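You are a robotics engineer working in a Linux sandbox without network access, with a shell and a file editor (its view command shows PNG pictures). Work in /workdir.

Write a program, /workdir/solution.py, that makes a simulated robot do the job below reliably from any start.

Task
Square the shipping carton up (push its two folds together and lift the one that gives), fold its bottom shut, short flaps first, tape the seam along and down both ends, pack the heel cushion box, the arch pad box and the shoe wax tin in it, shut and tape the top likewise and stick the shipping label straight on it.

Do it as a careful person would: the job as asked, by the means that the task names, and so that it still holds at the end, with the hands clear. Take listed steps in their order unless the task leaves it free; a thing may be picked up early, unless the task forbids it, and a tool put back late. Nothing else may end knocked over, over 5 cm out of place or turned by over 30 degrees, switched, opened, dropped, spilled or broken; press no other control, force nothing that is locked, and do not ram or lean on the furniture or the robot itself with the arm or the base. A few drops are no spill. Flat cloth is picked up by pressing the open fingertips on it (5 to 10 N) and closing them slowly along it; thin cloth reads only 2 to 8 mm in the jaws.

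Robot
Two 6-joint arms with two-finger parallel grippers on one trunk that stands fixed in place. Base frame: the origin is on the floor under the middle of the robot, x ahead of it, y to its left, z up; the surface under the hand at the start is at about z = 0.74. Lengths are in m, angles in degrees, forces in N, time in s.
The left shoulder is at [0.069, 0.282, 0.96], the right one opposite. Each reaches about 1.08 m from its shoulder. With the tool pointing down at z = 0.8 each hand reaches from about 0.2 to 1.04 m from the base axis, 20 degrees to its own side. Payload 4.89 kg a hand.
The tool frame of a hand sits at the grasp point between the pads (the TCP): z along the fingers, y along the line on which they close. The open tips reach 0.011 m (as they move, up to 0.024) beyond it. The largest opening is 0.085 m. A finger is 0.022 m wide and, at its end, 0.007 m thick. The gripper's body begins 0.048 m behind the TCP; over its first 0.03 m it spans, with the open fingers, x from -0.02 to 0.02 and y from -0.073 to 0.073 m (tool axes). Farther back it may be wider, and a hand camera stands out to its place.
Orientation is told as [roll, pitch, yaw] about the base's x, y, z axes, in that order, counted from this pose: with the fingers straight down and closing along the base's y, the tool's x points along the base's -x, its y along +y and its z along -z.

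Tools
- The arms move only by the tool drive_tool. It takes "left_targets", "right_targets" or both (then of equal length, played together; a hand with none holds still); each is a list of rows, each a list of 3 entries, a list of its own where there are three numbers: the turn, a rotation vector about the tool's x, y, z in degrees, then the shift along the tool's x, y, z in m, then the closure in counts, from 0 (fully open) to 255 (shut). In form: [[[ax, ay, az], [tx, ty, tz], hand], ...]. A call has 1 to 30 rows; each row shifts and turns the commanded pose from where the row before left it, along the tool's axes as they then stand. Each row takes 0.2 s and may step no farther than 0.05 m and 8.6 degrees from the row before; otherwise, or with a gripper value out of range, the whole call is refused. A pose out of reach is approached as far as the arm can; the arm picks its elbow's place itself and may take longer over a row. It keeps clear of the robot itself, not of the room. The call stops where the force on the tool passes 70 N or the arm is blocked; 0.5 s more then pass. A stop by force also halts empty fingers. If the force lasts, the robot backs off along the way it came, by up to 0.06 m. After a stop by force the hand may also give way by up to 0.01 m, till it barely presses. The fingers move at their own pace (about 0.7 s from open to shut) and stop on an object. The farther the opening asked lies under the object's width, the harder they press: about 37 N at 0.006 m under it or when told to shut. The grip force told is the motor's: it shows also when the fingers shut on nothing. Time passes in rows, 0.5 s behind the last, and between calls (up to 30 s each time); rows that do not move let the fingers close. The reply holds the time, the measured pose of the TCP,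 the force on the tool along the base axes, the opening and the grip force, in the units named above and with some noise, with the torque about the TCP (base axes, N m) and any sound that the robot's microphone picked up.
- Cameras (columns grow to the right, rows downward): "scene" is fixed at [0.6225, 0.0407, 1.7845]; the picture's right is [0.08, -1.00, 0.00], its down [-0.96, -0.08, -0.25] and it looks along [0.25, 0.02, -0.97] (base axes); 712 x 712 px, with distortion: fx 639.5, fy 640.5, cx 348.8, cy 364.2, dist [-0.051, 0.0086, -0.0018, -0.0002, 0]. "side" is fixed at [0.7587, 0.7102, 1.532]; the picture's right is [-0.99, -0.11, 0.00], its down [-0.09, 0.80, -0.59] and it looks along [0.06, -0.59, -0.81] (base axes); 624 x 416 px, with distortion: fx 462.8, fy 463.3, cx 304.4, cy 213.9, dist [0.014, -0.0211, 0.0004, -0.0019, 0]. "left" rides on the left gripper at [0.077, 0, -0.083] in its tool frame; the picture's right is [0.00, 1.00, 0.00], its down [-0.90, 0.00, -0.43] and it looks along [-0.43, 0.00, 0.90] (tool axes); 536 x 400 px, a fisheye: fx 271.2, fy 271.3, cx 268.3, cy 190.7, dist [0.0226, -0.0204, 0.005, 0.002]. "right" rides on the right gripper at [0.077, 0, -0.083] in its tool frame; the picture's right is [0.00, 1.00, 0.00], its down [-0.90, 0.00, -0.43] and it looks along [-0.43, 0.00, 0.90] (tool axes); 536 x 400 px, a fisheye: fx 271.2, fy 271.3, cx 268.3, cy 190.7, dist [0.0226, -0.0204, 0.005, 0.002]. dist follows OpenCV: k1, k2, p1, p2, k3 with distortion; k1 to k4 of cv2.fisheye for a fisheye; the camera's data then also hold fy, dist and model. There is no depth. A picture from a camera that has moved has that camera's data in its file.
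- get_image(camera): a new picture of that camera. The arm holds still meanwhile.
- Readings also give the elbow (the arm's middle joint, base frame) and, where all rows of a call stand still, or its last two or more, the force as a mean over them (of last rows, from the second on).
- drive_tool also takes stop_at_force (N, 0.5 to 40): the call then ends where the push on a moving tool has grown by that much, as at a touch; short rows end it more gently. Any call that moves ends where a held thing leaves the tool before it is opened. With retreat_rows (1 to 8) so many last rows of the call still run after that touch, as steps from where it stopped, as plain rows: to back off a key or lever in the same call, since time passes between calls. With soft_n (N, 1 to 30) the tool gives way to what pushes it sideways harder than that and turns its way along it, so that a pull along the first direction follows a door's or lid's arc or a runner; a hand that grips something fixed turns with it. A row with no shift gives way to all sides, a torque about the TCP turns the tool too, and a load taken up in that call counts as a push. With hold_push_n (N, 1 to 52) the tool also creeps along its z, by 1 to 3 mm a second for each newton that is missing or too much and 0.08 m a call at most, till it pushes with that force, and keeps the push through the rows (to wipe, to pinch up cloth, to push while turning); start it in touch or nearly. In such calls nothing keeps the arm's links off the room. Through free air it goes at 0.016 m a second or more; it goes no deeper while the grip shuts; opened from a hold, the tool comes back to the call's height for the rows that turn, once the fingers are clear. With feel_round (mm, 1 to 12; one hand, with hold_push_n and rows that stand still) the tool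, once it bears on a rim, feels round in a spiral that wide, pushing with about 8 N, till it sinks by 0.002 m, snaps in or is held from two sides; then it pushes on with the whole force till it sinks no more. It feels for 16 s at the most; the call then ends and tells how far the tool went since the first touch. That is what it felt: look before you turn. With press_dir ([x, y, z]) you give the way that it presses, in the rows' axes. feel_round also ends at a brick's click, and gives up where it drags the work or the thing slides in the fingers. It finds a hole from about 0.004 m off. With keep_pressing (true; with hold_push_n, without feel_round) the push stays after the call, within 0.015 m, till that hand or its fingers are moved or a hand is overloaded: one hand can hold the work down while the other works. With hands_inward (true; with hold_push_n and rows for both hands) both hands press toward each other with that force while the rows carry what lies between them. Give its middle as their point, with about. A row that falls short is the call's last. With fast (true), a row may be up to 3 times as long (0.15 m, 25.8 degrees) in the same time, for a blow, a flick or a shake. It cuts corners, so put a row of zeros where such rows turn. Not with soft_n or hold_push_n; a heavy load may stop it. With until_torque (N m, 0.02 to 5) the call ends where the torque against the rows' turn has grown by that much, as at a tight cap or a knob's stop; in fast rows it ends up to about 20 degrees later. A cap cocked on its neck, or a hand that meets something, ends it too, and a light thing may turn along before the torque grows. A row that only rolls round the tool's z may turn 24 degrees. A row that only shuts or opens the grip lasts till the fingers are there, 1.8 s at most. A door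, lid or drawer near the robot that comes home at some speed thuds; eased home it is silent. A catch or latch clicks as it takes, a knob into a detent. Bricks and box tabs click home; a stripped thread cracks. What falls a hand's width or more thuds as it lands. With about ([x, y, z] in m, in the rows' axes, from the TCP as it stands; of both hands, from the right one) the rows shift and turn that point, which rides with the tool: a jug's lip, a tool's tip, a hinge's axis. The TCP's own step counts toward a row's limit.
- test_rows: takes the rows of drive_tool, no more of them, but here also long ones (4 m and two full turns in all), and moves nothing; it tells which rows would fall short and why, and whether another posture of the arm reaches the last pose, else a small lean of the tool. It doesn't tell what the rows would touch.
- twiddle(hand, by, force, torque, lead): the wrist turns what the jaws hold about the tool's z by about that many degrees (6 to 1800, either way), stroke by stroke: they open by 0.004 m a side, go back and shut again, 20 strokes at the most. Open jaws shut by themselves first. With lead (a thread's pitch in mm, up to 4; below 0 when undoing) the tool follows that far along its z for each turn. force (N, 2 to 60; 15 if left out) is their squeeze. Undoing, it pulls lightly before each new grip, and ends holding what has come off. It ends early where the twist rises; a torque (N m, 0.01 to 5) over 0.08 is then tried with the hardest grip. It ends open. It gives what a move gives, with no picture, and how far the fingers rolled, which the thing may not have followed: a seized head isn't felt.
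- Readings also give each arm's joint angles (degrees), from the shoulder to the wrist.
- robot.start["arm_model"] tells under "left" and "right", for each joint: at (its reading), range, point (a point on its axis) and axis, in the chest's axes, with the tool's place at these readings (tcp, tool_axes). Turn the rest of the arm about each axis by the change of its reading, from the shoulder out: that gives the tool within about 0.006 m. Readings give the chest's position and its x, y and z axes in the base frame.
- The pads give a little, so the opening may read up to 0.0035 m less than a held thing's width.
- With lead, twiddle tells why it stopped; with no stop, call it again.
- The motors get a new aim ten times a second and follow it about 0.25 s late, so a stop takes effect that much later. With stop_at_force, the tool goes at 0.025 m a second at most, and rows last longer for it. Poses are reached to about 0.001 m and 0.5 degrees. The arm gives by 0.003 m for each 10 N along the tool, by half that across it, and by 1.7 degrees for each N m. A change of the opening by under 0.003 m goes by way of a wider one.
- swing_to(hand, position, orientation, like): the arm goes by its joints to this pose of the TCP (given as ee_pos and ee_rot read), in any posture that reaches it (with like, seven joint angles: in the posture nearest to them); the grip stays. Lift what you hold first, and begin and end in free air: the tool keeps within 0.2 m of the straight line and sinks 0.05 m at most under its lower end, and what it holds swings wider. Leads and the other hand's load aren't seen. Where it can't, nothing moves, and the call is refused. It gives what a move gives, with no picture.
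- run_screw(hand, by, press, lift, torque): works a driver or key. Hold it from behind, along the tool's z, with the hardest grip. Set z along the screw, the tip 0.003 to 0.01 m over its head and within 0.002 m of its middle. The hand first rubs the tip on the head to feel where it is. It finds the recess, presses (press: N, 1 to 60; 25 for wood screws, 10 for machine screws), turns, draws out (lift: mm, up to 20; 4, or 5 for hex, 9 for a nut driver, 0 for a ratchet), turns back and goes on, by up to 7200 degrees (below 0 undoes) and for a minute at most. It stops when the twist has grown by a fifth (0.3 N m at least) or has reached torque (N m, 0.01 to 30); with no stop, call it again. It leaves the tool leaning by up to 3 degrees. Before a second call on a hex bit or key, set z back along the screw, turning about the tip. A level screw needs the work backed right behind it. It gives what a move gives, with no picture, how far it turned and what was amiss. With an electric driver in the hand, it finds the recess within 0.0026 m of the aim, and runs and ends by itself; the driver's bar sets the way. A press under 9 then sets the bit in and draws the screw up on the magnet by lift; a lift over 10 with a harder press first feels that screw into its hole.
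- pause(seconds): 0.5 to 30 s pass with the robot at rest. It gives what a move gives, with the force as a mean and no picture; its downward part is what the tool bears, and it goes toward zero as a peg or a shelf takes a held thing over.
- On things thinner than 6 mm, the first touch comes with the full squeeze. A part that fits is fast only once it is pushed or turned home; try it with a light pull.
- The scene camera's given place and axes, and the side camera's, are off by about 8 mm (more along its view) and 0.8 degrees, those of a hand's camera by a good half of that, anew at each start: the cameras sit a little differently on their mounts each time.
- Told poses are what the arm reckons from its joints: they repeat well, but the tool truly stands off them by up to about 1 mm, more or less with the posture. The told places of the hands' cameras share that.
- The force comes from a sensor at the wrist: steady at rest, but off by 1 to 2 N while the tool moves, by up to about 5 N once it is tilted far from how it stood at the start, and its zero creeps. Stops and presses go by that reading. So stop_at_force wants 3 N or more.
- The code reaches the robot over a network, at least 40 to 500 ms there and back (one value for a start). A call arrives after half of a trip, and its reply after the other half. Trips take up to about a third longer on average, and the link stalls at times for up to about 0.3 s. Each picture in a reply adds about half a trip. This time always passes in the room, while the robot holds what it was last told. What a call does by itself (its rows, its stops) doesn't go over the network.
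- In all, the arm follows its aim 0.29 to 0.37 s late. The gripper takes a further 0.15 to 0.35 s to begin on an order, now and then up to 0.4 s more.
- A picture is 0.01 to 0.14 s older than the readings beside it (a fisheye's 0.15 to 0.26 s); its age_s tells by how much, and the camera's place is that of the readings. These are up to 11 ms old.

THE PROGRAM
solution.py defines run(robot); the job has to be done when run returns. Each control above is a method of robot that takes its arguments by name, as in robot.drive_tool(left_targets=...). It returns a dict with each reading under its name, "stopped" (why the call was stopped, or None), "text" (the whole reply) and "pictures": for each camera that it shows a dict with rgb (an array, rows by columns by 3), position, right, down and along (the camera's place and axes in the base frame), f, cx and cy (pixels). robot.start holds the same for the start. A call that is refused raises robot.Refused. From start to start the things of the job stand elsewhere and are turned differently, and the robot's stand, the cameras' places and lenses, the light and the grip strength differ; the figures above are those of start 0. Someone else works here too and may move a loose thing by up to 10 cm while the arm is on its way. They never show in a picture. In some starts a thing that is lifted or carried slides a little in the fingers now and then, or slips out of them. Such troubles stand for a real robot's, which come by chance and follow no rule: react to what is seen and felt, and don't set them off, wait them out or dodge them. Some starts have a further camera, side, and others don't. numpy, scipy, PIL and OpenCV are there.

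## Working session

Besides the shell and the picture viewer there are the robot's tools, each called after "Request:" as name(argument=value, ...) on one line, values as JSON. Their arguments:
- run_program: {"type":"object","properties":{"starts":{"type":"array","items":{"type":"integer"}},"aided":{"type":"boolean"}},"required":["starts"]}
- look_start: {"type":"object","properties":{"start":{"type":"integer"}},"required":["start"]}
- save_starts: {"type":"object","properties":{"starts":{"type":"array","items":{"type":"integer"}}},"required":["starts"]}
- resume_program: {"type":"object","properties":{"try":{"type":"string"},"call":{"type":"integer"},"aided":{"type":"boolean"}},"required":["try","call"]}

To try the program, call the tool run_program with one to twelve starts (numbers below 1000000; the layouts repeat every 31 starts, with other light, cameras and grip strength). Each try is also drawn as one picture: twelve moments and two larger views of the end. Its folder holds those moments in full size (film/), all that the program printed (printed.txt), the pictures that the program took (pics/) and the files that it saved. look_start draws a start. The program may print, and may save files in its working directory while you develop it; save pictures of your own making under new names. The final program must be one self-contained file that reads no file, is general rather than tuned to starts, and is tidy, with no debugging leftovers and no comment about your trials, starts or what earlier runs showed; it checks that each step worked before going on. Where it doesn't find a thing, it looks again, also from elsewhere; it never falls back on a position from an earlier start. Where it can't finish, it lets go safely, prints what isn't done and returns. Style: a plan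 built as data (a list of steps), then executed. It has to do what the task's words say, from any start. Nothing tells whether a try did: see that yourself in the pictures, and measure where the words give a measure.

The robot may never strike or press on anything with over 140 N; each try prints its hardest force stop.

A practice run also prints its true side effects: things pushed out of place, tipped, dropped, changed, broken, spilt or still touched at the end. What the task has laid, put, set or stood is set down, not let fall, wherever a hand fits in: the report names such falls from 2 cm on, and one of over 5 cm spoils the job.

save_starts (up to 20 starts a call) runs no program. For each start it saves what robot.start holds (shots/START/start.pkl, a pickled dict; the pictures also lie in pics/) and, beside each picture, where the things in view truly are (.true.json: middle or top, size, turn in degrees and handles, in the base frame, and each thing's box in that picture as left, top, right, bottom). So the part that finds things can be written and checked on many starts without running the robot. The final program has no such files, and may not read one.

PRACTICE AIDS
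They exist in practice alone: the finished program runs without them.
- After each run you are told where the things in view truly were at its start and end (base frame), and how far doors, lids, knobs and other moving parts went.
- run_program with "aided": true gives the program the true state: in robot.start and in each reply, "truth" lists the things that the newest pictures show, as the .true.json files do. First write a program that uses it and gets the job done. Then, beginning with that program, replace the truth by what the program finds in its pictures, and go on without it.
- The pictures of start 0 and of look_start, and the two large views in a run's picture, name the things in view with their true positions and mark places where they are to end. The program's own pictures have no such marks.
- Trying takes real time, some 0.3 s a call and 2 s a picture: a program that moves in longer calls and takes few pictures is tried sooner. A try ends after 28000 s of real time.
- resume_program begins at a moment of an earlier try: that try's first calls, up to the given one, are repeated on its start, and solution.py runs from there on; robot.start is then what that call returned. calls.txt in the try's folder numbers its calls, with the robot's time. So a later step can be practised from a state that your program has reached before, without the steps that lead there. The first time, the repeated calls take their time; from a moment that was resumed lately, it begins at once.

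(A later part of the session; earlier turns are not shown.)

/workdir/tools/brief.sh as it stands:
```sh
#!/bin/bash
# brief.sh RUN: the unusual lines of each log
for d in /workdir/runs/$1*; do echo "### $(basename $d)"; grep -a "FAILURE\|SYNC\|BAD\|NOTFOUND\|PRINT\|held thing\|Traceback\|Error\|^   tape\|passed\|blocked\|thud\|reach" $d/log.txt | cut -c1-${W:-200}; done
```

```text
truly, at the start (base frame, m): shipping carton middle [0.788, 0.17, 0.742], turned -90.0 degrees; heel cushion box middle [0.757, 0.486, 0.767], turned -136.0 degrees; shipping carton inside top [0.743, 0.17, 0.833], turned -90.0 degrees; arch pad box middle [0.812, 0.429, 0.764], turned -136.0 degrees; shoe wax tin middle [0.867, 0.372, 0.761], turned -136.0 degrees; shipping label middle [0.709, -0.24, 0.815], turned -90.0 degrees; order board middle [0.811, 0.43, 0.744], turned -136.0 degrees; shipping carton left bottom flap middle [0.696, 0.19, 0.749], turned to 0.0 degrees (shut 90.0, open 0.0); shipping carton back bottom flap middle [0.692, -0.01, 0.752], turned to 0.0 degrees (shut 90.0, open 0.0); shipping carton right bottom flap middle [0.696, -0.03, 0.745], turned to -0.0 degrees (shut 90.0, open 0.0); shipping carton front bottom flap middle [0.692, 0.17, 0.742], turned to 0.0 degrees (shut 90.0, open 0.0); label feeder middle [0.723, -0.24, 0.777], turned -90.0 degrees; shipping carton left wall middle [0.788, 0.19, 0.749], turned to 2.0 degrees (shut 90.0, open 0.0); shipping carton back wall middle [0.788, -0.01, 0.752], turned to 178.0 degrees (shut 90.0, open 0.0); shipping carton right wall middle [0.788, -0.03, 0.745], turned to 2.0 degrees (shut 90.0, open 0.0)
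truly, at the end (base frame, m): shipping carton middle [0.794, 0.122, 0.792], turned -38.0 degrees; heel cushion box middle [0.728, 0.097, 0.765], turned -128.0 degrees; shipping carton inside top [0.737, 0.05, 0.748], turned -38.0 degrees; arch pad box middle [0.779, 0.046, 0.762], turned -128.0 degrees; shoe wax tin middle [0.676, 0.028, 0.76], turned -129.0 degrees; shipping label middle [0.715, 0.017, 0.845], turned -129.0 degrees; label feeder middle [0.723, -0.24, 0.777], turned -90.0 degrees; order board middle [0.811, 0.43, 0.744], turned -136.0 degrees; shipping carton left top flap middle [0.687, 0.09, 0.839], turned to 89.9 degrees (shut 90.0, open 0.0); shipping carton left wall middle [0.651, 0.118, 0.792], turned to 88.5 degrees (shut 90.0, open 0.0); red tape gun middle [0.888, -0.303, 0.769], turned 88.0 degrees; shipping carton front top flap middle [0.765, 0.086, 0.843], turned to 90.1 degrees (shut 90.0, open 0.0)
truly, parts that move: shipping carton left bottom flap turns from 90 (shut) to 0 (open) degrees: 0 at the start, 0 to 116.5 on the way, 89.7 at the end; shipping carton back bottom flap turns from 90 (shut) to 0 (open) degrees: 0 at the start, 0 to 90.3 on the way, 90 at the end; shipping carton right bottom flap turns from 90 (shut) to 0 (open) degrees: -0 at the start, -0 to 121.6 on the way, 89.7 at the end; shipping carton front bottom flap turns from 90 (shut) to 0 (open) degrees: 0 at the start, 0 to 90.3 on the way, 90 at the end; shipping carton left wall turns from 90 (shut) to 0 (open) degrees: 2 at the start, 2 to 131.6 on the way, 88.5 at the end; shipping carton back wall turns from 90 (shut) to 0 (open) degrees: 178 at the start, 48.4 to 178 on the way, 91.5 at the end; shipping carton right wall turns from 90 (shut) to 0 (open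) degrees: 2 at the start, 2 to 131.6 on the way, 88.5 at the end; shipping carton left top flap turns from 90 (shut) to 0 (open) degrees: 0 at the start, 0 to 113.8 on the way, 89.9 at the end
Trouble while trying to tape the top: the tape gun has slipped out of the fingers.
The carton is packed, taped and labelled.

start 163: the program ran to its end; ended at 778 s after 387 calls; force stops 0; side effects: none; picture: runs/050_start163/film.png
truly, at the start (base frame, m): shipping carton middle [0.812, 0.119, 0.742], turned -74.0 degrees; heel cushion box middle [0.968, 0.394, 0.767], turned 108.0 degrees; shipping carton inside top [0.769, 0.107, 0.833], turned -74.0 degrees; arch pad box middle [0.892, 0.37, 0.764], turned 108.0 degrees; shoe wax tin middle [0.817, 0.346, 0.761], turned 108.0 degrees; shipping label middle [0.696, -0.338, 0.815], turned -65.0 degrees; label feeder middle [0.708, -0.333, 0.777], turned -65.0 degrees; shipping carton back bottom flap middle [0.769, -0.08, 0.752], turned to 0.0 degrees (shut 90.0, open 0.0); shipping carton right bottom flap middle [0.778, -0.099, 0.745], turned to -0.0 degrees (shut 90.0, open 0.0); order board middle [0.894, 0.371, 0.744], turned 108.0 degrees; shipping carton left bottom flap middle [0.718, 0.113, 0.749], turned to 0.0 degrees (shut 90.0, open 0.0); shipping carton front bottom flap middle [0.719, 0.093, 0.742], turned to 0.0 degrees (shut 90.0, open 0.0); shipping carton left wall middle [0.807, 0.138, 0.749], turned to 2.0 degrees (shut 90.0, open 0.0)
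truly, at the end (base frame, m): shipping carton middle [0.795, 0.111, 0.792], turned -40.0 degrees; heel cushion box middle [0.729, 0.086, 0.765], turned 51.0 degrees; shipping carton inside top [0.736, 0.041, 0.748], turned -40.0 degrees; arch pad box middle [0.778, 0.033, 0.762], turned 50.0 degrees; shoe wax tin middle [0.674, 0.022, 0.76], turned 113.0 degrees; shipping label middle [0.715, 0.009, 0.845], turned -130.0 degrees; label feeder middle [0.708, -0.333, 0.777], turned -65.0 degrees; shipping carton left top flap middle [0.686, 0.083, 0.839], turned to 89.9 degrees (shut 90.0, open 0.0); shipping carton left wall middle [0.65, 0.112, 0.792], turned to 89.4 degrees (shut 90.0, open 0.0); red tape gun middle [0.886, -0.329, 0.769], turned 84.0 degrees; order board middle [0.894, 0.371, 0.744], turned 108.0 degrees; shipping carton front top flap middle [0.765, 0.076, 0.843], turned to 90.1 degrees (shut 90.0, open 0.0)
truly, parts that move: shipping carton back bottom flap turns from 90 (shut) to 0 (open) degrees: 0 at the start, 0 to 90.3 on the way, 90 at the end; shipping carton right bottom flap turns from 90 (shut) to 0 (open) degrees: -0 at the start, -0 to 124.6 on the way, 89.7 at the end; shipping carton left bottom flap turns from 90 (shut) to 0 (open) degrees: 0 at the start, 0 to 114 on the way, 89.7 at the end; shipping carton front bottom flap turns from 90 (shut) to 0 (open) degrees: 0 at the start, 0 to 90.3 on the way, 90 at the end; shipping carton left wall turns from 90 (shut) to 0 (open) degrees: 2 at the start, 2 to 130.8 on the way, 89.4 at the end; shipping carton left top flap turns from 90 (shut) to 0 (open) degrees: 0 at the start, 0 to 112.8 on the way, 89.9 at the end; shipping carton front top flap turns from 90 (shut) to 0 (open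) degrees: 0 at the start, -1.1 to 90.3 on the way, 90.1 at the end; shipping carton back wall turns from 90 (shut) to 0 (open) degrees: 178 at the start, 49.2 to 178 on the way, 90.6 at the end
The carton is packed, taped and labelled.

start 168: the program ran to its end; ended at 771 s after 391 calls; force stops 0; side effects: none; picture: runs/050_start168/film.png
truly, at the start (base frame, m): shipping carton middle [0.83, 0.001, 0.742], turned -89.0 degrees; heel cushion box middle [0.897, 0.321, 0.767], turned 122.0 degrees; shipping carton inside top [0.785, 0.0, 0.833], turned -89.0 degrees; arch pad box middle [0.829, 0.278, 0.764], turned 122.0 degrees; shoe wax tin middle [0.762, 0.236, 0.761], turned 122.0 degrees; shipping label middle [0.688, -0.384, 0.815], turned -71.0 degrees; label feeder middle [0.701, -0.379, 0.777], turned -71.0 degrees; shipping carton back bottom flap middle [0.738, -0.181, 0.752], turned to 0.0 degrees (shut 90.0, open 0.0); order board middle [0.831, 0.279, 0.744], turned 122.0 degrees; shipping carton back wall middle [0.834, -0.179, 0.752], turned to 178.0 degrees (shut 90.0, open 0.0); shipping carton left bottom flap middle [0.737, 0.019, 0.749], turned to 0.0 degrees (shut 90.0, open 0.0); shipping carton front bottom flap middle [0.734, -0.001, 0.742], turned to 0.0 degrees (shut 90.0, open 0.0); red tape gun middle [0.889, -0.466, 0.769], turned 94.0 degrees
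truly, at the end (base frame, m): shipping carton middle [0.794, 0.002, 0.792], turned -39.0 degrees; heel cushion box middle [0.728, -0.023, 0.765], turned 51.0 degrees; shipping carton inside top [0.736, -0.069, 0.748], turned -39.0 degrees; arch pad box middle [0.778, -0.077, 0.762], turned 51.0 degrees; shoe wax tin middle [0.675, -0.089, 0.76], turned 128.0 degrees; shipping label middle [0.714, -0.1, 0.845], turned -130.0 degrees; label feeder middle [0.701, -0.379, 0.777], turned -71.0 degrees; shipping carton back top flap middle [0.709, -0.107, 0.843], turned to 90.0 degrees (shut 90.0, open 0.0); shipping carton back wall middle [0.68, -0.142, 0.792], turned to 91.0 degrees (shut 90.0, open 0.0); red tape gun middle [0.884, -0.464, 0.769], turned 93.0 degrees; order board middle [0.831, 0.279, 0.744], turned 122.0 degrees; shipping carton right top flap middle [0.788, -0.112, 0.839], turned to 89.9 degrees (shut 90.0, open 0.0); shipping carton right wall middle [0.824, -0.141, 0.792], turned to 89.0 degrees (shut 90.0, open 0.0)
truly, parts that move: shipping carton back bottom flap turns from 90 (shut) to 0 (open) degrees: 0 at the start, 0 to 90.3 on the way, 90 at the end; shipping carton back wall turns from 90 (shut) to 0 (open) degrees: 178 at the start, 48.3 to 178 on the way, 91 at the end; shipping carton left bottom flap turns from 90 (shut) to 0 (open) degrees: 0 at the start, 0 to 115.6 on the way, 89.7 at the end; shipping carton front bottom flap turns from 90 (shut) to 0 (open) degrees: 0 at the start, 0 to 90.3 on the way, 90 at the end; shipping carton left wall turns from 90 (shut) to 0 (open) degrees: 2 at the start, 2 to 131.7 on the way, 89 at the end; shipping carton left top flap turns from 90 (shut) to 0 (open) degrees: 0 at the start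, 0 to 114.2 on the way, 89.9 at the end; shipping carton front top flap turns from 90 (shut) to 0 (open) degrees: 0 at the start, -1.3 to 90.3 on the way, 90.1 at the end; shipping carton back top flap turns from 90 (shut) to 0 (open) degrees: 0 at the start, 0 to 90.3 on the way, 90 at the end
The carton is packed, taped and labelled.

start 171: the program ran to its end; ended at 683 s after 361 calls; force stops 0; side effects: none; picture: runs/050_start171/film.png
truly, at the start (base frame, m): shipping carton middle [0.753, -0.009, 0.742], turned -63.0 degrees; heel cushion box middle [0.836, 0.24, 0.767], turned -36.0 degrees; shipping carton inside top [0.713, -0.029, 0.833], turned -63.0 degrees; arch pad box middle [0.883, 0.305, 0.764], turned -36.0 degrees; shoe wax tin middle [0.93, 0.368, 0.761], turned -36.0 degrees; shipping label middle [0.678, -0.394, 0.815], turned -74.0 degrees; label feeder middle [0.692, -0.39, 0.777], turned -74.0 degrees; shipping carton back bottom flap middle [0.748, -0.213, 0.752], turned to 0.0 degrees (shut 90.0, open 0.0); shipping carton back wall middle [0.834, -0.17, 0.752], turned to 178.0 degrees (shut 90.0, open 0.0); red tape gun middle [0.871, -0.423, 0.769], turned 85.0 degrees; shipping carton front bottom flap middle [0.667, -0.053, 0.742], turned to 0.0 degrees (shut 90.0, open 0.0); shipping carton left bottom flap middle [0.661, -0.033, 0.749], turned to 0.0 degrees (shut 90.0, open 0.0); shipping carton back top flap middle [0.92, -0.126, 0.752], turned to 0.0 degrees (shut 90.0, open 0.0); shipping carton left wall middle [0.743, 0.009, 0.749], turned to 2.0 degrees (shut 90.0, open 0.0)
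truly, at the end (base frame, m): shipping carton middle [0.792, 0.034, 0.792], turned -41.0 degrees; heel cushion box middle [0.727, 0.01, 0.765], turned 51.0 degrees; shipping carton inside top [0.733, -0.035, 0.748], turned -41.0 degrees; arch pad box middle [0.776, -0.042, 0.762], turned 50.0 degrees; shoe wax tin middle [0.672, -0.052, 0.76], turned -48.0 degrees; shipping label middle [0.678, -0.394, 0.815], turned -74.0 degrees; label feeder middle [0.692, -0.39, 0.777], turned -74.0 degrees; shipping carton back top flap middle [0.675, -0.106, 0.889], turned to 1.2 degrees (shut 90.0, open 0.0); red tape gun middle [0.87, -0.421, 0.769], turned 84.0 degrees; shipping carton right top flap middle [0.818, -0.109, 0.885], turned to -0.0 degrees (shut 90.0, open 0.0); shipping carton back wall middle [0.675, -0.107, 0.792], turned to 90.8 degrees (shut 90.0, open 0.0); shipping carton left top flap middle [0.648, 0.037, 0.885], turned to -0.0 degrees (shut 90.0, open 0.0); order board middle [0.882, 0.303, 0.744], turned -36.0 degrees
truly, parts that move: shipping carton back bottom flap turns from 90 (shut) to 0 (open) degrees: 0 at the start, 0 to 90.3 on the way, 90 at the end; shipping carton back wall turns from 90 (shut) to 0 (open) degrees: 178 at the start, 49.4 to 178 on the way, 90.8 at the end; shipping carton front bottom flap turns from 90 (shut) to 0 (open) degrees: 0 at the start, 0 to 90.3 on the way, 90.1 at the end; shipping carton left bottom flap turns from 90 (shut) to 0 (open) degrees: 0 at the start, 0 to 114.3 on the way, 89.8 at the end; shipping carton back top flap turns from 90 (shut) to 0 (open) degrees: 0 at the start, 0 to 2.2 on the way, 1.2 at the end; shipping carton left wall turns from 90 (shut) to 0 (open) degrees: 2 at the start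, 2 to 130.6 on the way, 89.2 at the end; shipping carton left top flap turns from 90 (shut) to 0 (open) degrees: 0 at the start, 0 to 0 on the way, -0 at the end; shipping carton front top flap turns from 90 (shut) to 0 (open) degrees: 0 at the start, -1.1 to 2.3 on the way, -1.1 at the end
Trouble while trying to pack the shoe wax tin: the shoe wax tin is not in the carton.
Trouble while trying to pack the shoe wax tin: the shoe wax tin is not to be seen.
Trouble while trying to pack the shoe wax tin: the shoe wax tin is not to be seen.
Trouble while trying to pack the shoe wax tin: the shoe wax tin is not to be seen.
Trouble while trying to pack the shoe wax tin: the shoe wax tin is not to be seen.
Trouble while trying to pack the shoe wax tin: the shoe wax tin is not to be seen.
Not done: pack the shoe wax tin; fold the short top flaps; fold the long top flaps; tape the top; put the gun back; check the top tape; peel the label off the feeder; stick the label on; check the label; take the hands away.

start 176: the program ran to its end; ended at 759 s after 391 calls; force stops 0; side effects: none; picture: runs/050_start176/film.png
truly, at the start (base frame, m): heel cushion box middle [0.964, 0.239, 0.767], turned 46.0 degrees; shipping carton inside top [0.781, 0.024, 0.833], turned -99.0 degrees; arch pad box middle [0.906, 0.294, 0.764], turned 46.0 degrees; shoe wax tin middle [0.848, 0.349, 0.761], turned 46.0 degrees; shipping label middle [0.714, -0.342, 0.815], turned -102.0 degrees; label feeder middle [0.727, -0.345, 0.777], turned -102.0 degrees; shipping carton back bottom flap middle [0.703, -0.146, 0.752], turned to 0.0 degrees (shut 90.0, open 0.0); shipping carton back wall middle [0.798, -0.161, 0.752], turned to 178.0 degrees (shut 90.0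, open 0.0); shipping carton back top flap middle [0.894, -0.175, 0.752], turned to 0.0 degrees (shut 90.0, open 0.0); red tape gun middle [0.891, -0.443, 0.769], turned 90.0 degrees; shipping carton front bottom flap middle [0.73, 0.032, 0.742], turned to 0.0 degrees (shut 90.0, open 0.0); shipping carton left bottom flap middle [0.737, 0.051, 0.749], turned to 0.0 degrees (shut 90.0, open 0.0); shipping carton left wall middle [0.828, 0.037, 0.749], turned to 2.0 degrees (shut 90.0, open 0.0)
truly, at the end (base frame, m): shipping carton middle [0.792, 0.068, 0.792], turned -39.0 degrees; heel cushion box middle [0.728, 0.042, 0.765], turned -129.0 degrees; shipping carton inside top [0.733, -0.003, 0.748], turned -39.0 degrees; arch pad box middle [0.777, -0.01, 0.762], turned 50.0 degrees; shoe wax tin middle [0.672, -0.025, 0.76], turned 52.0 degrees; shipping label middle [0.715, -0.036, 0.845], turned -129.0 degrees; label feeder middle [0.727, -0.345, 0.777], turned -102.0 degrees; red tape gun middle [0.888, -0.443, 0.769], turned 89.0 degrees
truly, parts that move: shipping carton back bottom flap turns from 90 (shut) to 0 (open) degrees: 0 at the start, 0 to 90.3 on the way, 90 at the end; shipping carton back wall turns from 90 (shut) to 0 (open) degrees: 178 at the start, 48.6 to 178 on the way, 91.5 at the end; shipping carton back top flap turns from 90 (shut) to 0 (open) degrees: 0 at the start, -0.8 to 90.3 on the way, 90.1 at the end; shipping carton front bottom flap turns from 90 (shut) to 0 (open) degrees: 0 at the start, 0 to 90.3 on the way, 90 at the end; shipping carton left bottom flap turns from 90 (shut) to 0 (open) degrees: 0 at the start, 0 to 115.1 on the way, 89.7 at the end; shipping carton left wall turns from 90 (shut) to 0 (open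) degrees: 2 at the start, 2 to 131.4 on the way, 88.5 at the end; shipping carton left top flap turns from 90 (shut) to 0 (open) degrees: 0 at the start, 0 to 111.9 on the way, 89.9 at the end; shipping carton front top flap turns from 90 (shut) to 0 (open) degrees: 0 at the start, -1.1 to 90.3 on the way, 90.1 at the end
The carton is packed, taped and labelled.

start 181: the program ran to its end; ended at 787 s after 388 calls; force stops 0; side effects: none; picture: runs/050_start181/film.png
truly, at the start (base frame, m): shipping carton middle [0.812, 0.072, 0.742], turned -67.0 degrees; heel cushion box middle [0.661, 0.417, 0.767], turned -109.0 degrees; shipping carton inside top [0.772, 0.055, 0.833], turned -67.0 degrees; arch pad box middle [0.737, 0.391, 0.764], turned -109.0 degrees; shoe wax tin middle [0.812, 0.366, 0.761], turned -109.0 degrees; shipping label middle [0.69, -0.285, 0.815], turned -110.0 degrees; label feeder middle [0.703, -0.29, 0.777], turned -110.0 degrees; shipping carton back bottom flap middle [0.795, -0.131, 0.752], turned to 0.0 degrees (shut 90.0, open 0.0); order board middle [0.735, 0.392, 0.744], turned -109.0 degrees; shipping carton front bottom flap middle [0.724, 0.034, 0.742], turned to 0.0 degrees (shut 90.0, open 0.0); shipping carton left bottom flap middle [0.72, 0.054, 0.749], turned to 0.0 degrees (shut 90.0, open 0.0); shipping carton back wall middle [0.884, -0.093, 0.752], turned to 178.0 degrees (shut 90.0, open 0.0); shipping carton left wall middle [0.804, 0.091, 0.749], turned to 2.0 degrees (shut 90.0, open 0.0); red tape gun middle [0.91, -0.371, 0.769], turned 86.0 degrees; shipping carton back top flap middle [0.972, -0.055, 0.752], turned to 0.0 degrees (shut 90.0, open 0.0)
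truly, at the end (base frame, m): shipping carton middle [0.793, 0.112, 0.792], turned -40.0 degrees; heel cushion box middle [0.728, 0.088, 0.765], turned -129.0 degrees; shipping carton inside top [0.734, 0.042, 0.748], turned -40.0 degrees; arch pad box middle [0.776, 0.036, 0.762], turned -130.0 degrees; shoe wax tin middle [0.672, 0.022, 0.76], turned -104.0 degrees; shipping label middle [0.711, 0.011, 0.845], turned -130.0 degrees; label feeder middle [0.703, -0.29, 0.777], turned -110.0 degrees; order board middle [0.735, 0.392, 0.744], turned -109.0 degrees; shipping carton left top flap middle [0.684, 0.084, 0.839], turned to 89.9 degrees (shut 90.0, open 0.0); shipping carton left wall middle [0.649, 0.113, 0.792], turned to 89.2 degrees (shut 90.0, open 0.0); red tape gun middle [0.91, -0.37, 0.769], turned 85.0 degrees; shipping carton front top flap middle [0.763, 0.077, 0.843], turned to 90.1 degrees (shut 90.0, open 0.0)
truly, parts that move: shipping carton back bottom flap turns from 90 (shut) to 0 (open) degrees: 0 at the start, 0 to 90.3 on the way, 90 at the end; shipping carton front bottom flap turns from 90 (shut) to 0 (open) degrees: 0 at the start, 0 to 90.3 on the way, 90 at the end; shipping carton left bottom flap turns from 90 (shut) to 0 (open) degrees: 0 at the start, 0 to 117.1 on the way, 89.7 at the end; shipping carton back wall turns from 90 (shut) to 0 (open) degrees: 178 at the start, 48.2 to 178 on the way, 90.8 at the end; shipping carton left wall turns from 90 (shut) to 0 (open) degrees: 2 at the start, 2 to 131.8 on the way, 89.2 at the end; shipping carton back top flap turns from 90 (shut) to 0 (open) degrees: 0 at the start, 0 to 90.3 on the way, 90.1 at the end; shipping carton left top flap turns from 90 (shut) to 0 (open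) degrees: 0 at the start, 0 to 114.1 on the way, 89.9 at the end; shipping carton front top flap turns from 90 (shut) to 0 (open) degrees: 0 at the start, -1.1 to 90.3 on the way, 90.1 at the end
The carton is packed, taped and labelled.
```

```bash
cd /workdir && grep cover runs/050*/log.txt | sed 's/runs.//' | cut -c1-150; tools/brief.sh 050 | grep -v SYNC | cut -c1-220 | head -120
```

```text
050_start155/log.txt:   cover printed blue free 1.00 blue 0.167 yellow 0.000 red 0.000 view 83
050_start155/log.txt:   cover printed yellow free 1.00 blue 0.184 yellow 0.164 red 0.000 view 90
050_start155/log.txt:   cover printed red free 1.00 blue 0.181 yellow 0.168 red 0.058 view 97
050_start157/log.txt:   cover printed blue free 1.00 blue 0.165 yellow 0.000 red 0.000 view 77
050_start157/log.txt:   cover printed yellow free 1.00 blue 0.171 yellow 0.133 red 0.000 view 84
050_start157/log.txt:253 487.5 recover:1859/tr/fi[10] |l 824 439 1038 F-0.3 0.3 0.2 o85.2 |r 786 160 1036 F-1.3 0.4 0.3 o85.2
050_start157/log.txt:258 492.3 recover:1859/tr/fi[8] |l 680 178 1062 F-0.4 0.4 0.5 o85.2 |r 719 -129 1061 F-0.4 0.9 -0.2 o85.2
050_start157/log.txt:   cover printed red free 1.00 blue 0.180 yellow 0.099 red 0.032 view 99
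050_start160/log.txt:   cover printed blue free 1.00 blue 0.143 yellow 0.000 red 0.000 view 83
050_start160/log.txt:   cover printed yellow free 1.00 blue 0.144 yellow 0.119 red 0.000 view 90
050_start160/log.txt:   cover printed red free 1.00 blue 0.156 yellow 0.135 red 0.023 view 97
050_start160/log.txt:320 677.4 recover:1859/tr/fi[23] |l 735 -190 1050 F0.6 0.1 -0.6 o85.3 |r 860 -428 1050 F0.4 1.2 -0.8 o85.3
050_start160/log.txt:325 683.5 recover:1859/tr/fi[10] |l 682 203 1060 F1.8 -0.3 -0.4 o85.3 |r 721 -104 1060 F-0.2 -0.1 -0.5 o85.3
050_start163/log.txt:   cover printed blue free 1.00 blue 0.162 yellow 0.000 red 0.000 view 83
050_start163/log.txt:   cover printed yellow free 1.00 blue 0.172 yellow 0.176 red 0.000 view 90
050_start163/log.txt:   cover printed red free 1.00 blue 0.164 yellow 0.158 red 0.024 view 97
050_start166/log.txt:156 319.7 recover:1859/tr/fi[23] |l 674 192 1150 F-0.1 0.4 -0.3 o85.1 |r 714 -113 1147 F1.0 0.5 -0.8 o85.1
050_start166/log.txt:   cover printed blue free 1.00 blue 0.145 yellow 0.000 red 0.000 view 93
050_start166/log.txt:   cover printed yellow free 1.00 blue 0.146 yellow 0.109 red 0.000 view 100
050_start166/log.txt:   cover printed red free 1.00 blue 0.150 yellow 0.113 red 0.022 view 107
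050_start166/log.txt:385 751.6 recover:1859/tr/fi[23] |l 680 191 1061 F0.5 -0.3 0.7 o85.1 |r 720 -117 1061 F1.0 -0.6 -0.9 o85.1
050_start168/log.txt:   cover printed blue free 1.00 blue 0.143 yellow 0.000 red 0.000 view 86
050_start168/log.txt:   cover printed yellow free 1.00 blue 0.137 yellow 0.084 red 0.000 view 93
050_start168/log.txt:   cover printed red free 1.00 blue 0.146 yellow 0.097 red 0.022 view 100
050_start171/log.txt:   cover printed blue free 1.00 blue 0.156 yellow 0.000 red 0.000 view 83
050_start171/log.txt:   cover printed yellow free 1.00 blue 0.169 yellow 0.078 red 0.000 view 90
050_start171/log.txt:   cover printed red free 1.00 blue 0.149 yellow 0.063 red 0.007 view 97
050_start171/log.txt:   cover printed red free 1.00 blue 0.162 yellow 0.069 red 0.008 view 98
050_start171/log.txt:284 560.9 recover:1859/tr/fi[14] |l 878 515 1037 F0.5 0.0 -0.8 o84.8
050_start171/log.txt:288 566.7 recover:1859/tr/fi[11] |l 773 353 1036 F0.2 0.0 1.3 o84.8
050_start171/log.txt:292 573.2 recover:1859/tr/fi[6] |l 793 447 1036 F0.0 -0.6 0.4 o84.8
050_start171/log.txt:   cover printed red free 1.00 blue 0.166 yellow 0.070 red 0.010 view 105
050_start171/log.txt:300 588.1 recover:1859/tr/fi[16] |l 772 354 1037 F0.1 -0.6 1.2 o84.8
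050_start171/log.txt:304 593.0 recover:1859/tr/fi[6] |l 793 447 1037 F0.9 -0.4 0.9 o84.8
050_start171/log.txt:308 598.7 recover:1859/tr/fi[1] |l 794 447 1036 F0.4 -0.5 0.7 o84.8
050_start171/log.txt:   cover printed red free 1.00 blue 0.163 yellow 0.068 red 0.007 view 112
050_start171/log.txt:316 612.8 recover:1859/tr/fi[12] |l 793 447 1037 F0.6 -1.0 0.6 o84.8
050_start171/log.txt:320 616.7 recover:1859/tr/fi[1] |l 794 447 1037 F0.8 -0.8 0.6 o84.8
050_start171/log.txt:324 623.5 recover:1859/tr/fi[6] |l 877 517 1036 F0.2 -0.4 0.0 o84.8
050_start171/log.txt:   cover printed red free 1.00 blue 0.175 yellow 0.074 red 0.008 view 119
050_start171/log.txt:332 637.7 recover:1859/tr/fi[12] |l 794 448 1037 F0.7 -0.7 0.2 o84.8
050_start171/log.txt:336 642.6 recover:1859/tr/fi[6] |l 877 518 1036 F-0.1 -0.2 0.0 o84.8
050_start171/log.txt:340 649.6 recover:1859/tr/fi[11] |l 773 354 1037 F0.1 -0.9 1.5 o84.8
050_start171/log.txt:   cover printed red free 1.00 blue 0.172 yellow 0.071 red 0.009 view 126
050_start171/log.txt:348 663.7 recover:1859/tr/fi[14] |l 877 517 1037 F0.3 -0.4 -0.4 o84.8
050_start171/log.txt:352 669.4 recover:1859/tr/fi[11] |l 773 353 1037 F0.1 -0.6 1.4 o84.8
050_start171/log.txt:356 675.2 recover:1859/tr/fi[6] |l 794 447 1036 F0.4 -0.8 0.9 o84.8
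050_start173/log.txt:   cover printed blue free 1.00 blue 0.148 yellow 0.000 red 0.000 view 83
050_start173/log.txt:243 468.6 recover:1859/tr/fi[7] |l 777 500 1031 F0.7 2.3 -0.9 o84.9
050_start173/log.txt:247 473.9 recover:1859/tr/fi[11] |l 676 298 1062 F1.2 0.3 -0.3 o84.9 |r 717 -11 1061 F0.1 -1.2 0.7 o85.2
050_start173/log.txt:   cover printed yellow free 1.00 blue 0.153 yellow 0.110 red 0.000 view 97
050_start173/log.txt:   cover printed red free 1.00 blue 0.167 yellow 0.148 red 0.023 view 104
050_start176/log.txt:   cover printed blue free 1.00 blue 0.175 yellow 0.000 red 0.000 view 83
050_start176/log.txt:   cover printed yellow free 1.00 blue 0.168 yellow 0.139 red 0.000 view 90
050_start176/log.txt:   cover printed red free 1.00 blue 0.163 yellow 0.135 red 0.018 view 97
050_start179/log.txt:   cover printed blue free 1.00 blue 0.000 yellow 0.000 red 0.000 view 80
050_start179/log.txt:222 426.6 recover:1859/tr/fi[7] |l 693 396 1036 F0.0 -0.6 0.5 o85.3 |r 733 88 1036 F-0.5 1.2 0.9 o85.3
050_start179/log.txt:227 430.7 recover:1859/tr/fi[3] |l 680 306 1062 F0.3 -0.1 0.7 o85.3 |r 721 -2 1062 F-0.7 0.3 0.4 o85.3
050_start179/log.txt:   cover printed blue free 1.00 blue 0.138 yellow 0.000 red 0.000 view 93
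050_start179/log.txt:   cover printed yellow free 1.00 blue 0.158 yellow 0.141 red 0.000 view 100
050_start179/log.txt:   cover printed red free 1.00 blue 0.171 yellow 0.141 red 0.013 view 107
050_start179/log.txt:   cover printed red free 1.00 blue 0.154 yellow 0.106 red 0.015 view 108
050_start179/log.txt:305 563.5 recover:1859/tr/fi[13] |l 643 664 1034 F-0.2 0.1 -0.1 o84.8
050_start179/log.txt:309 568.9 recover:1859/tr/fi[11] |l 539 500 1037 F1.7 1.4 -1.3 o84.8
050_start179/log.txt:313 575.9 recover:1859/tr/fi[14] |l 725 672 1036 F-0.3 -1.4 1.4 o84.8
050_start179/log.txt:   cover printed red free 1.00 blue 0.152 yellow 0.142 red 0.011 view 115
050_start179/log.txt:321 588.5 recover:1859/tr/fi[11] |l 539 500 1035 F1.5 1.2 -1.3 o84.8
050_start179/log.txt:325 594.7 recover:1859/tr/fi[14] |l 726 671 1035 F-0.8 -0.5 1.5 o84.8
050_start179/log.txt:329 601.0 recover:1859/tr/fi[10] |l 559 594 1034 F0.9 0.8 -0.7 o84.8
050_start179/log.txt:   cover printed red free 1.00 blue 0.162 yellow 0.090 red 0.016 view 122
050_start179/log.txt:337 611.9 recover:1859/tr/fi[5] |l 765 318 1062 F-0.2 -1.0 1.4 o84.8 |r 791 12 1061 F-0.7 0.7 0.2 o85.3
050_start181/log.txt:   cover printed blue free 1.00 blue 0.153 yellow 0.000 red 0.000 view 83
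050_start181/log.txt:   cover printed yellow free 1.00 blue 0.161 yellow 0.143 red 0.000 view 90
050_start181/log.txt:   cover printed red free 1.00 blue 0.144 yellow 0.134 red 0.016 view 97
050_start183/log.txt:137 280.6 recover:1859/tr/fi[21] |l 747 -70 1047 F-0.4 -0.8 0.4 o84.8 |r 787 -378 1050 F-0.3 0.1 0.7 o84.8
050_start183/log.txt:142 288.6 recover:1859/tr/fi[10] |l 667 304 1150 F-0.5 -1.2 0.4 o84.8 |r 707 -4 1149 F-0.4 -0.1 0.6 o84.8
050_start183/log.txt:167 329.1 recover:1859/tr/fi[11] |l 694 61 1049 F-1.5 -0.9 0.4 o85.3 |r 840 -83 1049 F-0.1 0.4 0.5 o85.3
050_start183/log.txt:172 336.8 recover:1859/tr/fi[5] |l 560 146 1149 F-0.6 -1.0 0.0 o85.3 |r 704 1 1149 F-0.2 0.5 0.7 o85.3
050_start183/log.txt:197 377.7 recover:1859/tr/fi[9] |l 881 241 1048 F-0.7 -0.7 0.2 o85.3 |r 762 -47 1050 F0.4 1.0 0.2 o85.3
050_start183/log.txt:202 384.7 recover:1859/tr/fi[5] |l 748 315 1148 F-0.8 -0.7 0.0 o85.3 |r 629 27 1150 F0.4 0.4 -0.1 o85.3
050_start183/log.txt:214 405.2 recover:1859/tr/fi[21] |l 575 243 1149 F-1.3 -0.4 0.5 o85.3 |r 623 32 1151 F0.1 0.3 0.3 o85.3
050_start183/log.txt:226 426.6 recover:1859/tr/fi[26] |l 659 313 1149 F-1.1 -0.6 0.0 o85.3 |r 700 6 1150 F-0.1 0.1 0.4 o85.3
### 050_start155
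 21  43.1 make_room:1349[3] |l 770 166 792 F1.7 0.9 -2.4 o51.5 |r 733 -134 793 F1.4 0.2 -1.4 o51.9 STOP in row 3 (left hand): the held thing left the tool; 
   tape |41 38 -6 |39 39 -17 |42 43 -15 |43 46 -7 |44 46 5 |46 47 20 |48 46 34 |- - 21 |- - 14 |- 49 - |- 47 -
205 422.8 carry:1467[8] |l 629 115 809 F-3.5 2.2 1.4 o50.3 |r 838 -60 810 F-0.4 -2.0 0.9 o50.3 STOP in row 6 (right hand): the held thing left the tool;
   tape |41 39 -14 |38 42 -10 |38 45 2 |40 47 19 |41 48 20 |44 48 13 |46 48 4 |- - 45 |- - 45 |- 50 - |- 51 -
PRINT The carton is packed, taped and labelled.
### 050_start157
   tape |21 39 -15 |16 42 -21 |16 46 -17 |21 49 -9 |25 49 5 |31 48 20 |37 47 34 |- - 27 |- - 22 |- 52 - |- 52 -
190 382.2 carry:1467[8] |l 628 114 809 F-1.1 1.1 1.4 o50.1 |r 839 -61 809 F-1.1 -0.1 -0.7 o50.4 STOP in row 6 (left hand): the held thing left the tool; 
FAILURE the shoe wax tin is not in the fingers [('pack', 1751), ('take', 1558)]
PRINT Trouble while trying to pack the shoe wax tin: the shoe wax tin is not in the fingers.
   tape |23 42 -17 |16 45 -13 |17 47 1 |19 50 20 |24 52 29 |28 51 27 |34 49 22 |- - 50 |- - 48 |- 55 - |- 52 -
PRINT The carton is packed, taped and labelled.
### 050_start160
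 21  45.4 make_room:1349[3] |l 750 224 789 F-0.6 1.1 -0.1 o52.0 |r 749 -77 788 F0.0 1.2 -0.2 o51.2 STOP in row 3 (right hand): the held thing left the tool;
   tape |18 47 -20 |13 47 -26 |13 48 -25 |16 50 -21 |18 52 -12 |26 52 3 |32 51 18 |- - 17 |- - 14 |- 53 - |- 52 -
FAILURE the tape gun has slipped out of the fingers [('tape', 1657), ('take_gun', 1622), ('take', 1565), ('check_hold', 1586), ('see_hold', 1576), ('feel_hold', 1571), ('require', 2051), ('require', 2
PRINT Trouble while trying to tape the top: the tape gun has slipped out of the fingers.
   tape |21 43 -21 |12 47 -22 |14 50 -14 |15 51 2 |19 53 12 |23 53 6 |31 51 -0 |- - 45 |- - 43 |- 55 - |- 56 -
PRINT The carton is packed, taped and labelled.
### 050_start163
 21  41.7 make_room:1349[3] |l 752 189 791 F0.5 0.4 -1.2 o51.5 |r 750 -112 791 F0.3 0.5 -0.8 o51.5 STOP in row 3 (left hand): the held thing left the tool; 
 68 146.6 carry:1467[8] |l 740 179 883 F0.3 1.1 -1.6 o49.9 |r 740 -99 884 F-0.8 -1.0 4.6 o52.8 STOP in row 7 (right hand): the held thing left the tool;
   tape |37 45 -13 |34 42 -20 |34 45 -20 |38 47 -13 |39 50 -3 |43 48 12 |45 48 27 |- - 23 |- - 20 |- 51 - |- 50 -
   tape |37 41 -19 |33 44 -18 |33 46 -7 |35 47 12 |37 50 20 |40 49 18 |42 47 15 |- - 53 |- - 42 |- 55 - |- 51 -
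PRINT The carton is packed, taped and labelled.
### 050_start166
 21  42.7 make_room:1349[3] |l 750 178 789 F0.1 -0.1 0.7 o51.2 |r 750 -122 790 F-1.2 0.9 0.4 o51.5 STOP in row 3 (left hand): the held thing left the tool; 
FAILURE the tape has torn [('tape', 1678), ('lay', 1648), ('require', 2051), ('require', 26)]
PRINT Trouble while trying to tape the bottom: the tape has torn.
147 295.4 free_hands:1845[4] |l 676 88 960 F0.5 0.2 -0.1 o64.8 |r 792 -24 1129 F5.4 5.0 -2.8 o22.1 STOP in row 3 (left hand): the held thing left the tool; 
   tape |12 42 -22 |3 47 -24 |-1 50 -22 |0 50 -17 |4 52 -6 |10 52 8 |18 52 22 |- - 20 |- - 16 |- 52 - |- 51 -
249 506.3 carry:1467[8] |l 626 126 808 F0.1 0.5 -1.2 o49.9 |r 838 -49 809 F1.8 -1.6 -1.3 o49.9 STOP in row 6 (right hand): the held thing left the tool;
FAILURE the tape gun has slid in the fingers [('tape', 1665), ('check_hold', 1588), ('require', 2051), ('require', 26)]
PRINT Trouble while trying to tape the top: the tape gun has slid in the fingers.
376 727.3 free_hands:1845[4] |l 683 87 880 F0.6 0.2 4.4 o67.5 STOP in row 4 (left hand): the held thing left the tool; 
   tape |21 46 -23 |5 46 -20 |2 49 -9 |3 51 9 |5 54 15 |11 53 12 |20 53 11 |- - 49 |- - 47 |- 48 - |- 45 -
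PRINT The carton is packed, taped and labelled.
### 050_start168
 21  40.5 make_room:1349[3] |l 794 78 784 F2.2 1.5 -2.8 o51.6 |r 830 -223 784 F2.3 -1.6 -3.3 o51.2 STOP in row 3 (left hand): the held thing left the tool; 
   tape |21 48 -22 |16 46 -28 |17 49 -27 |20 50 -22 |24 52 -15 |30 53 -2 |35 53 14 |- - 16 |- - 12 |- 48 - |- 48 - |- - 12 |- - 12
   tape |26 44 -24 |18 46 -24 |17 49 -16 |20 52 -2 |23 54 9 |28 54 7 |34 53 4 |- - 48 |- - 44 |- 51 - |- 51 -
PRINT The carton is packed, taped and labelled.
### 050_start171
 21  42.8 make_room:1349[3] |l 752 96 782 F2.8 0.4 -4.2 o52.4 |r 752 -206 783 F3.6 -0.8 -4.2 o51.9 STOP in row 3 (right hand): the held thing left the tool;
   tape |20 40 -14 |8 42 -21 |-2 45 -19 |-5 45 -13 |-7 47 -2 |-6 48 13 |-1 45 28 |- - 20 |- - 18 |- 44 - |- 43 -
190 392.3 carry:1467[8] |l 740 105 808 F-1.0 0.9 -3.6 o50.4 |r 740 -175 808 F-1.5 -3.4 0.9 o50.4 STOP in row 7 (left hand): the held thing left the tool; 
204 418.8 carry:1467[8] |l 626 51 809 F0.1 0.1 0.4 o50.4 |r 839 -125 809 F-0.7 -3.4 0.6 o53.6 STOP in row 7 (right hand): the held thing left the tool;
FAILURE the shoe wax tin is not in the carton [('pack', 1763)]
PRINT Trouble while trying to pack the shoe wax tin: the shoe wax tin is not in the carton.
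   NOTFOUND#47 shoe wax  931.2 367.1 0.0 9.0 0.0 | sh 0.00 fm 0 n 132 fits 98 cpu 1.1
   NOTFOUND#48 shoe wax  931.2 367.1 0.0 9.0 0.0 | sh 0.00 fm 0 n 132 fits 98 cpu 1.2
   NOTFOUND#49 shoe wax  931.2 367.1 0.0 9.0 0.0 | sh 0.79 fm 5 n 19 fits 42 cpu 1.7
   NOTFOUND#50 shoe wax  931.2 367.1 0.0 9.0 0.0 | sh 0.00 fm 0 n 72 fits 98 cpu 1.3
   NOTFOUND#51 shoe wax  931.2 367.1 0.0 9.0 0.0 | sh 0.79 fm 5 n 19 fits 42 cpu 1.8
PRINT Trouble while trying to pack the shoe wax tin: the shoe wax tin is not to be seen.
   NOTFOUND#52 shoe wax  931.2 367.1 0.0 9.0 0.0 | sh 0.00 fm 0 n 132 fits 98 cpu 1.2
   NOTFOUND#53 shoe wax  931.2 367.1 0.0 9.0 0.0 | sh 0.00 fm 0 n 132 fits 98 cpu 1.3
   NOTFOUND#54 shoe wax  931.2 367.1 0.0 9.0 0.0 | sh 0.79 fm 5 n 19 fits 42 cpu 1.8
   NOTFOUND#55 shoe wax  931.2 367.1 0.0 9.0 0.0 | sh 0.00 fm 0 n 132 fits 98 cpu 1.4
   NOTFOUND#56 shoe wax  931.2 367.1 0.0 9.0 0.0 | sh 0.79 fm 5 n 19 fits 42 cpu 1.9
PRINT Trouble while trying to pack the shoe wax tin: the shoe wax tin is not to be seen.
   NOTFOUND#57 shoe wax  931.2 367.1 0.0 9.0 0.0 | sh 0.00 fm 0 n 132 fits 98 cpu 1.3
   NOTFOUND#58 shoe wax  931.2 367.1 0.0 9.0 0.0 | sh 0.00 fm 0 n 132 fits 98 cpu 1.3
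   NOTFOUND#59 shoe wax  931.2 367.1 0.0 9.0 0.0 | sh 0.79 fm 5 n 19 fits 42 cpu 1.8
   NOTFOUND#60 shoe wax  931.2 367.1 0.0 9.0 0.0 | sh 0.00 fm 0 n 132 fits 98 cpu 1.3
   NOTFOUND#61 shoe wax  931.2 367.1 0.0 9.0 0.0 | sh 0.79 fm 5 n 19 fits 42 cpu 1.8
PRINT Trouble while trying to pack the shoe wax tin: the shoe wax tin is not to be seen.
   NOTFOUND#62 shoe wax  931.2 367.1 0.0 9.0 0.0 | sh 0.00 fm 0 n 132 fits 98 cpu 1.3
   NOTFOUND#63 shoe wax  931.2 367.1 0.0 9.0 0.0 | sh 0.00 fm 0 n 132 fits 98 cpu 0.9
   NOTFOUND#64 shoe wax  931.2 367.1 0.0 9.0 0.0 | sh 0.79 fm 5 n 19 fits 42 cpu 1.5
   NOTFOUND#65 shoe wax  931.2 367.1 0.0 9.0 0.0 | sh 0.00 fm 0 n 132 fits 98 cpu 0.9
   NOTFOUND#66 shoe wax  931.2 367.1 0.0 9.0 0.0 | sh 0.79 fm 5 n 19 fits 42 cpu 1.4
PRINT Trouble while trying to pack the shoe wax tin: the shoe wax tin is not to be seen.
   NOTFOUND#67 shoe wax  931.2 367.1 0.0 9.0 0.0 | sh 0.00 fm 0 n 132 fits 98 cpu 1.0
   NOTFOUND#68 shoe wax  931.2 367.1 0.0 9.0 0.0 | sh 0.00 fm 0 n 132 fits 98 cpu 0.8
   NOTFOUND#69 shoe wax  931.2 367.1 0.0 9.0 0.0 | sh 0.79 fm 5 n 19 fits 42 cpu 1.4
   NOTFOUND#70 shoe wax  931.2 367.1 0.0 9.0 0.0 | sh 0.00 fm 0 n 132 fits 98 cpu 1.0
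   NOTFOUND#71 shoe wax  931.2 367.1 0.0 9.0 0.0 | sh 0.79 fm 5 n 19 fits 42 cpu 1.4
PRINT Trouble while trying to pack the shoe wax tin: the shoe wax tin is not to be seen.
PRINT Not done: pack the shoe wax tin; fold the short top flaps; fold the long top flaps; tape the top; put the gun back; check the top tape; peel the label off the feeder; stick the label on; check t
### 050_start173
 21  41.1 make_room:1349[3] |l 700 321 789 F-0.6 0.7 -0.1 o55.2 |r 700 20 790 F-1.2 -0.5 0.5 o51.3 STOP in row 3 (left hand): the held thing left the tool; 
 68 139.7 carry:1467[8] |l 740 282 884 F1.7 -2.8 -2.2 o50.1 |r 738 7 883 F2.5 -2.0 2.0 o50.1 STOP in row 7 (right hand): the held thing left the tool;
   tape |35 40 -17 |26 41 -23 |19 45 -20 |17 46 -13 |15 48 -1 |16 49 15 |22 46 30 |- - 25 |- - 21 |- 50 - |- 48 -
FAILURE the arch pad box is not in the fingers [('pack', 1751), ('take', 1558)]
PRINT Trouble while trying to pack the arch pad box: the arch pad box is not in the fingers.
   NOTFOUND#42 arch pad  942.9 469.6 -9.3 9.0 0.0 | sh 0.44 fm 12 n 84 fits 4 cpu 0.5
   tape |33 37 -18 |23 41 -22 |17 44 -18 |15 47 -9 |14 50 4 |16 46 19 |20 47 33 |- - 21 |- - 24 |- 51 - |- 49 -
PRINT The carton is packed, taped and labelled.
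### 050_start176
 21  40.6 make_room:1349[3] |l 752 123 791 F3.0 1.1 -4.2 o49.6 |r 752 -178 791 F3.2 0.1 -4.6 o51.7 STOP in row 3 (left hand): the held thing left the tool; 
   tape |26 40 -9 |19 39 -15 |19 43 -12 |20 44 -5 |24 46 5 |27 44 18 |33 46 34 |- - 26 |- - 23 |- 46 - |- 47 -
190 382.1 carry:1467[8] |l 741 131 810 F0.9 1.5 -0.4 o50.4 |r 741 -141 810 F0.7 -1.0 -0.8 o50.4 STOP in row 6 (right hand): the held thing left the tool;
204 407.9 carry:1467[8] |l 628 80 811 F-0.2 1.9 0.7 o50.4 |r 838 -96 811 F0.2 0.6 -0.5 o50.4 STOP in row 6 (right hand): the held thing left the tool;
   tape |30 41 -13 |21 42 -10 |21 43 3 |20 44 18 |22 45 23 |26 47 20 |32 42 17 |- - 56 |- - 55 |- 53 - |- 49 -
PRINT The carton is packed, taped and labelled.
### 050_start179
 21  40.7 make_room:1349[3] |l 783 349 791 F-1.1 0.7 -0.7 o52.5 |r 748 50 792 F0.4 -0.4 -0.5 o52.5 STOP in row 3 (left hand): the held thing left the tool; 
   tape |37 41 -18 |27 42 -24 |14 44 -22 |6 47 -14 |2 48 -4 |-0 48 11 |- 48 24 |- - 24 |- - 20 |- 50 - |- 50 -
217 417.6 pack:1752/tr/ap[14] |l 748 246 1016 F-0.4 -0.7 1.0 o0.0 STOP in row 13 (left hand): the held thing left the tool; heard: thud
FAILURE a move was stopped in row 13 (left hand): the held thing left the tool [('pack', 1752), ('approach', 1121), ('travel', 384), ('play', 312), ('require', 2051), ('require', 26)]
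PRINT Trouble while trying to pack the heel cushion box: a move was stopped in row 13 (left hand): the held thing left the tool.
FAILURE the shoe wax tin is not in the carton [('pack', 1763)]
PRINT Trouble while trying to pack the shoe wax tin: the shoe wax tin is not in the carton.
   NOTFOUND#48 shoe wax  697.4 514.0 0.0 9.0 0.0 | sh 0.00 fm 0 n 72 fits 98 cpu 1.2
   NOTFOUND#49 shoe wax  697.4 514.0 0.0 9.0 0.0 | sh 0.00 fm 0 n 132 fits 98 cpu 1.2
   NOTFOUND#50 shoe wax  697.4 514.0 0.0 9.0 0.0 | sh 0.33 fm 2 n 36 fits 42 cpu 1.0
   NOTFOUND#51 shoe wax  697.4 514.0 0.0 9.0 0.0 | sh 0.00 fm 0 n 132 fits 98 cpu 1.3
   NOTFOUND#52 shoe wax  697.4 514.0 0.0 9.0 0.0 | sh 0.33 fm 2 n 36 fits 42 cpu 1.0
PRINT Trouble while trying to pack the shoe wax tin: the shoe wax tin is not to be seen.
   NOTFOUND#53 shoe wax  697.4 514.0 0.0 9.0 0.0 | sh 0.00 fm 0 n 72 fits 98 cpu 1.3
   NOTFOUND#54 shoe wax  697.4 514.0 0.0 9.0 0.0 | sh 0.00 fm 0 n 132 fits 98 cpu 1.3
   NOTFOUND#55 shoe wax  697.4 514.0 0.0 9.0 0.0 | sh 0.32 fm 2 n 37 fits 42 cpu 1.0
   NOTFOUND#56 shoe wax  697.4 514.0 0.0 9.0 0.0 | sh 0.00 fm 0 n 72 fits 98 cpu 1.3
   NOTFOUND#57 shoe wax  697.4 514.0 0.0 9.0 0.0 | sh 0.23 fm 1 n 35 fits 42 cpu 0.9
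PRINT Trouble while trying to pack the shoe wax tin: the shoe wax tin is not to be seen.
   tape |35 40 -18 |26 42 -22 |15 45 -19 |8 46 -11 |2 48 0 |0 48 16 |0 48 26 |- - 23 |- - 23 |- 54 - |- 53 -
PRINT The carton is packed, taped and labelled.
### 050_start181
```

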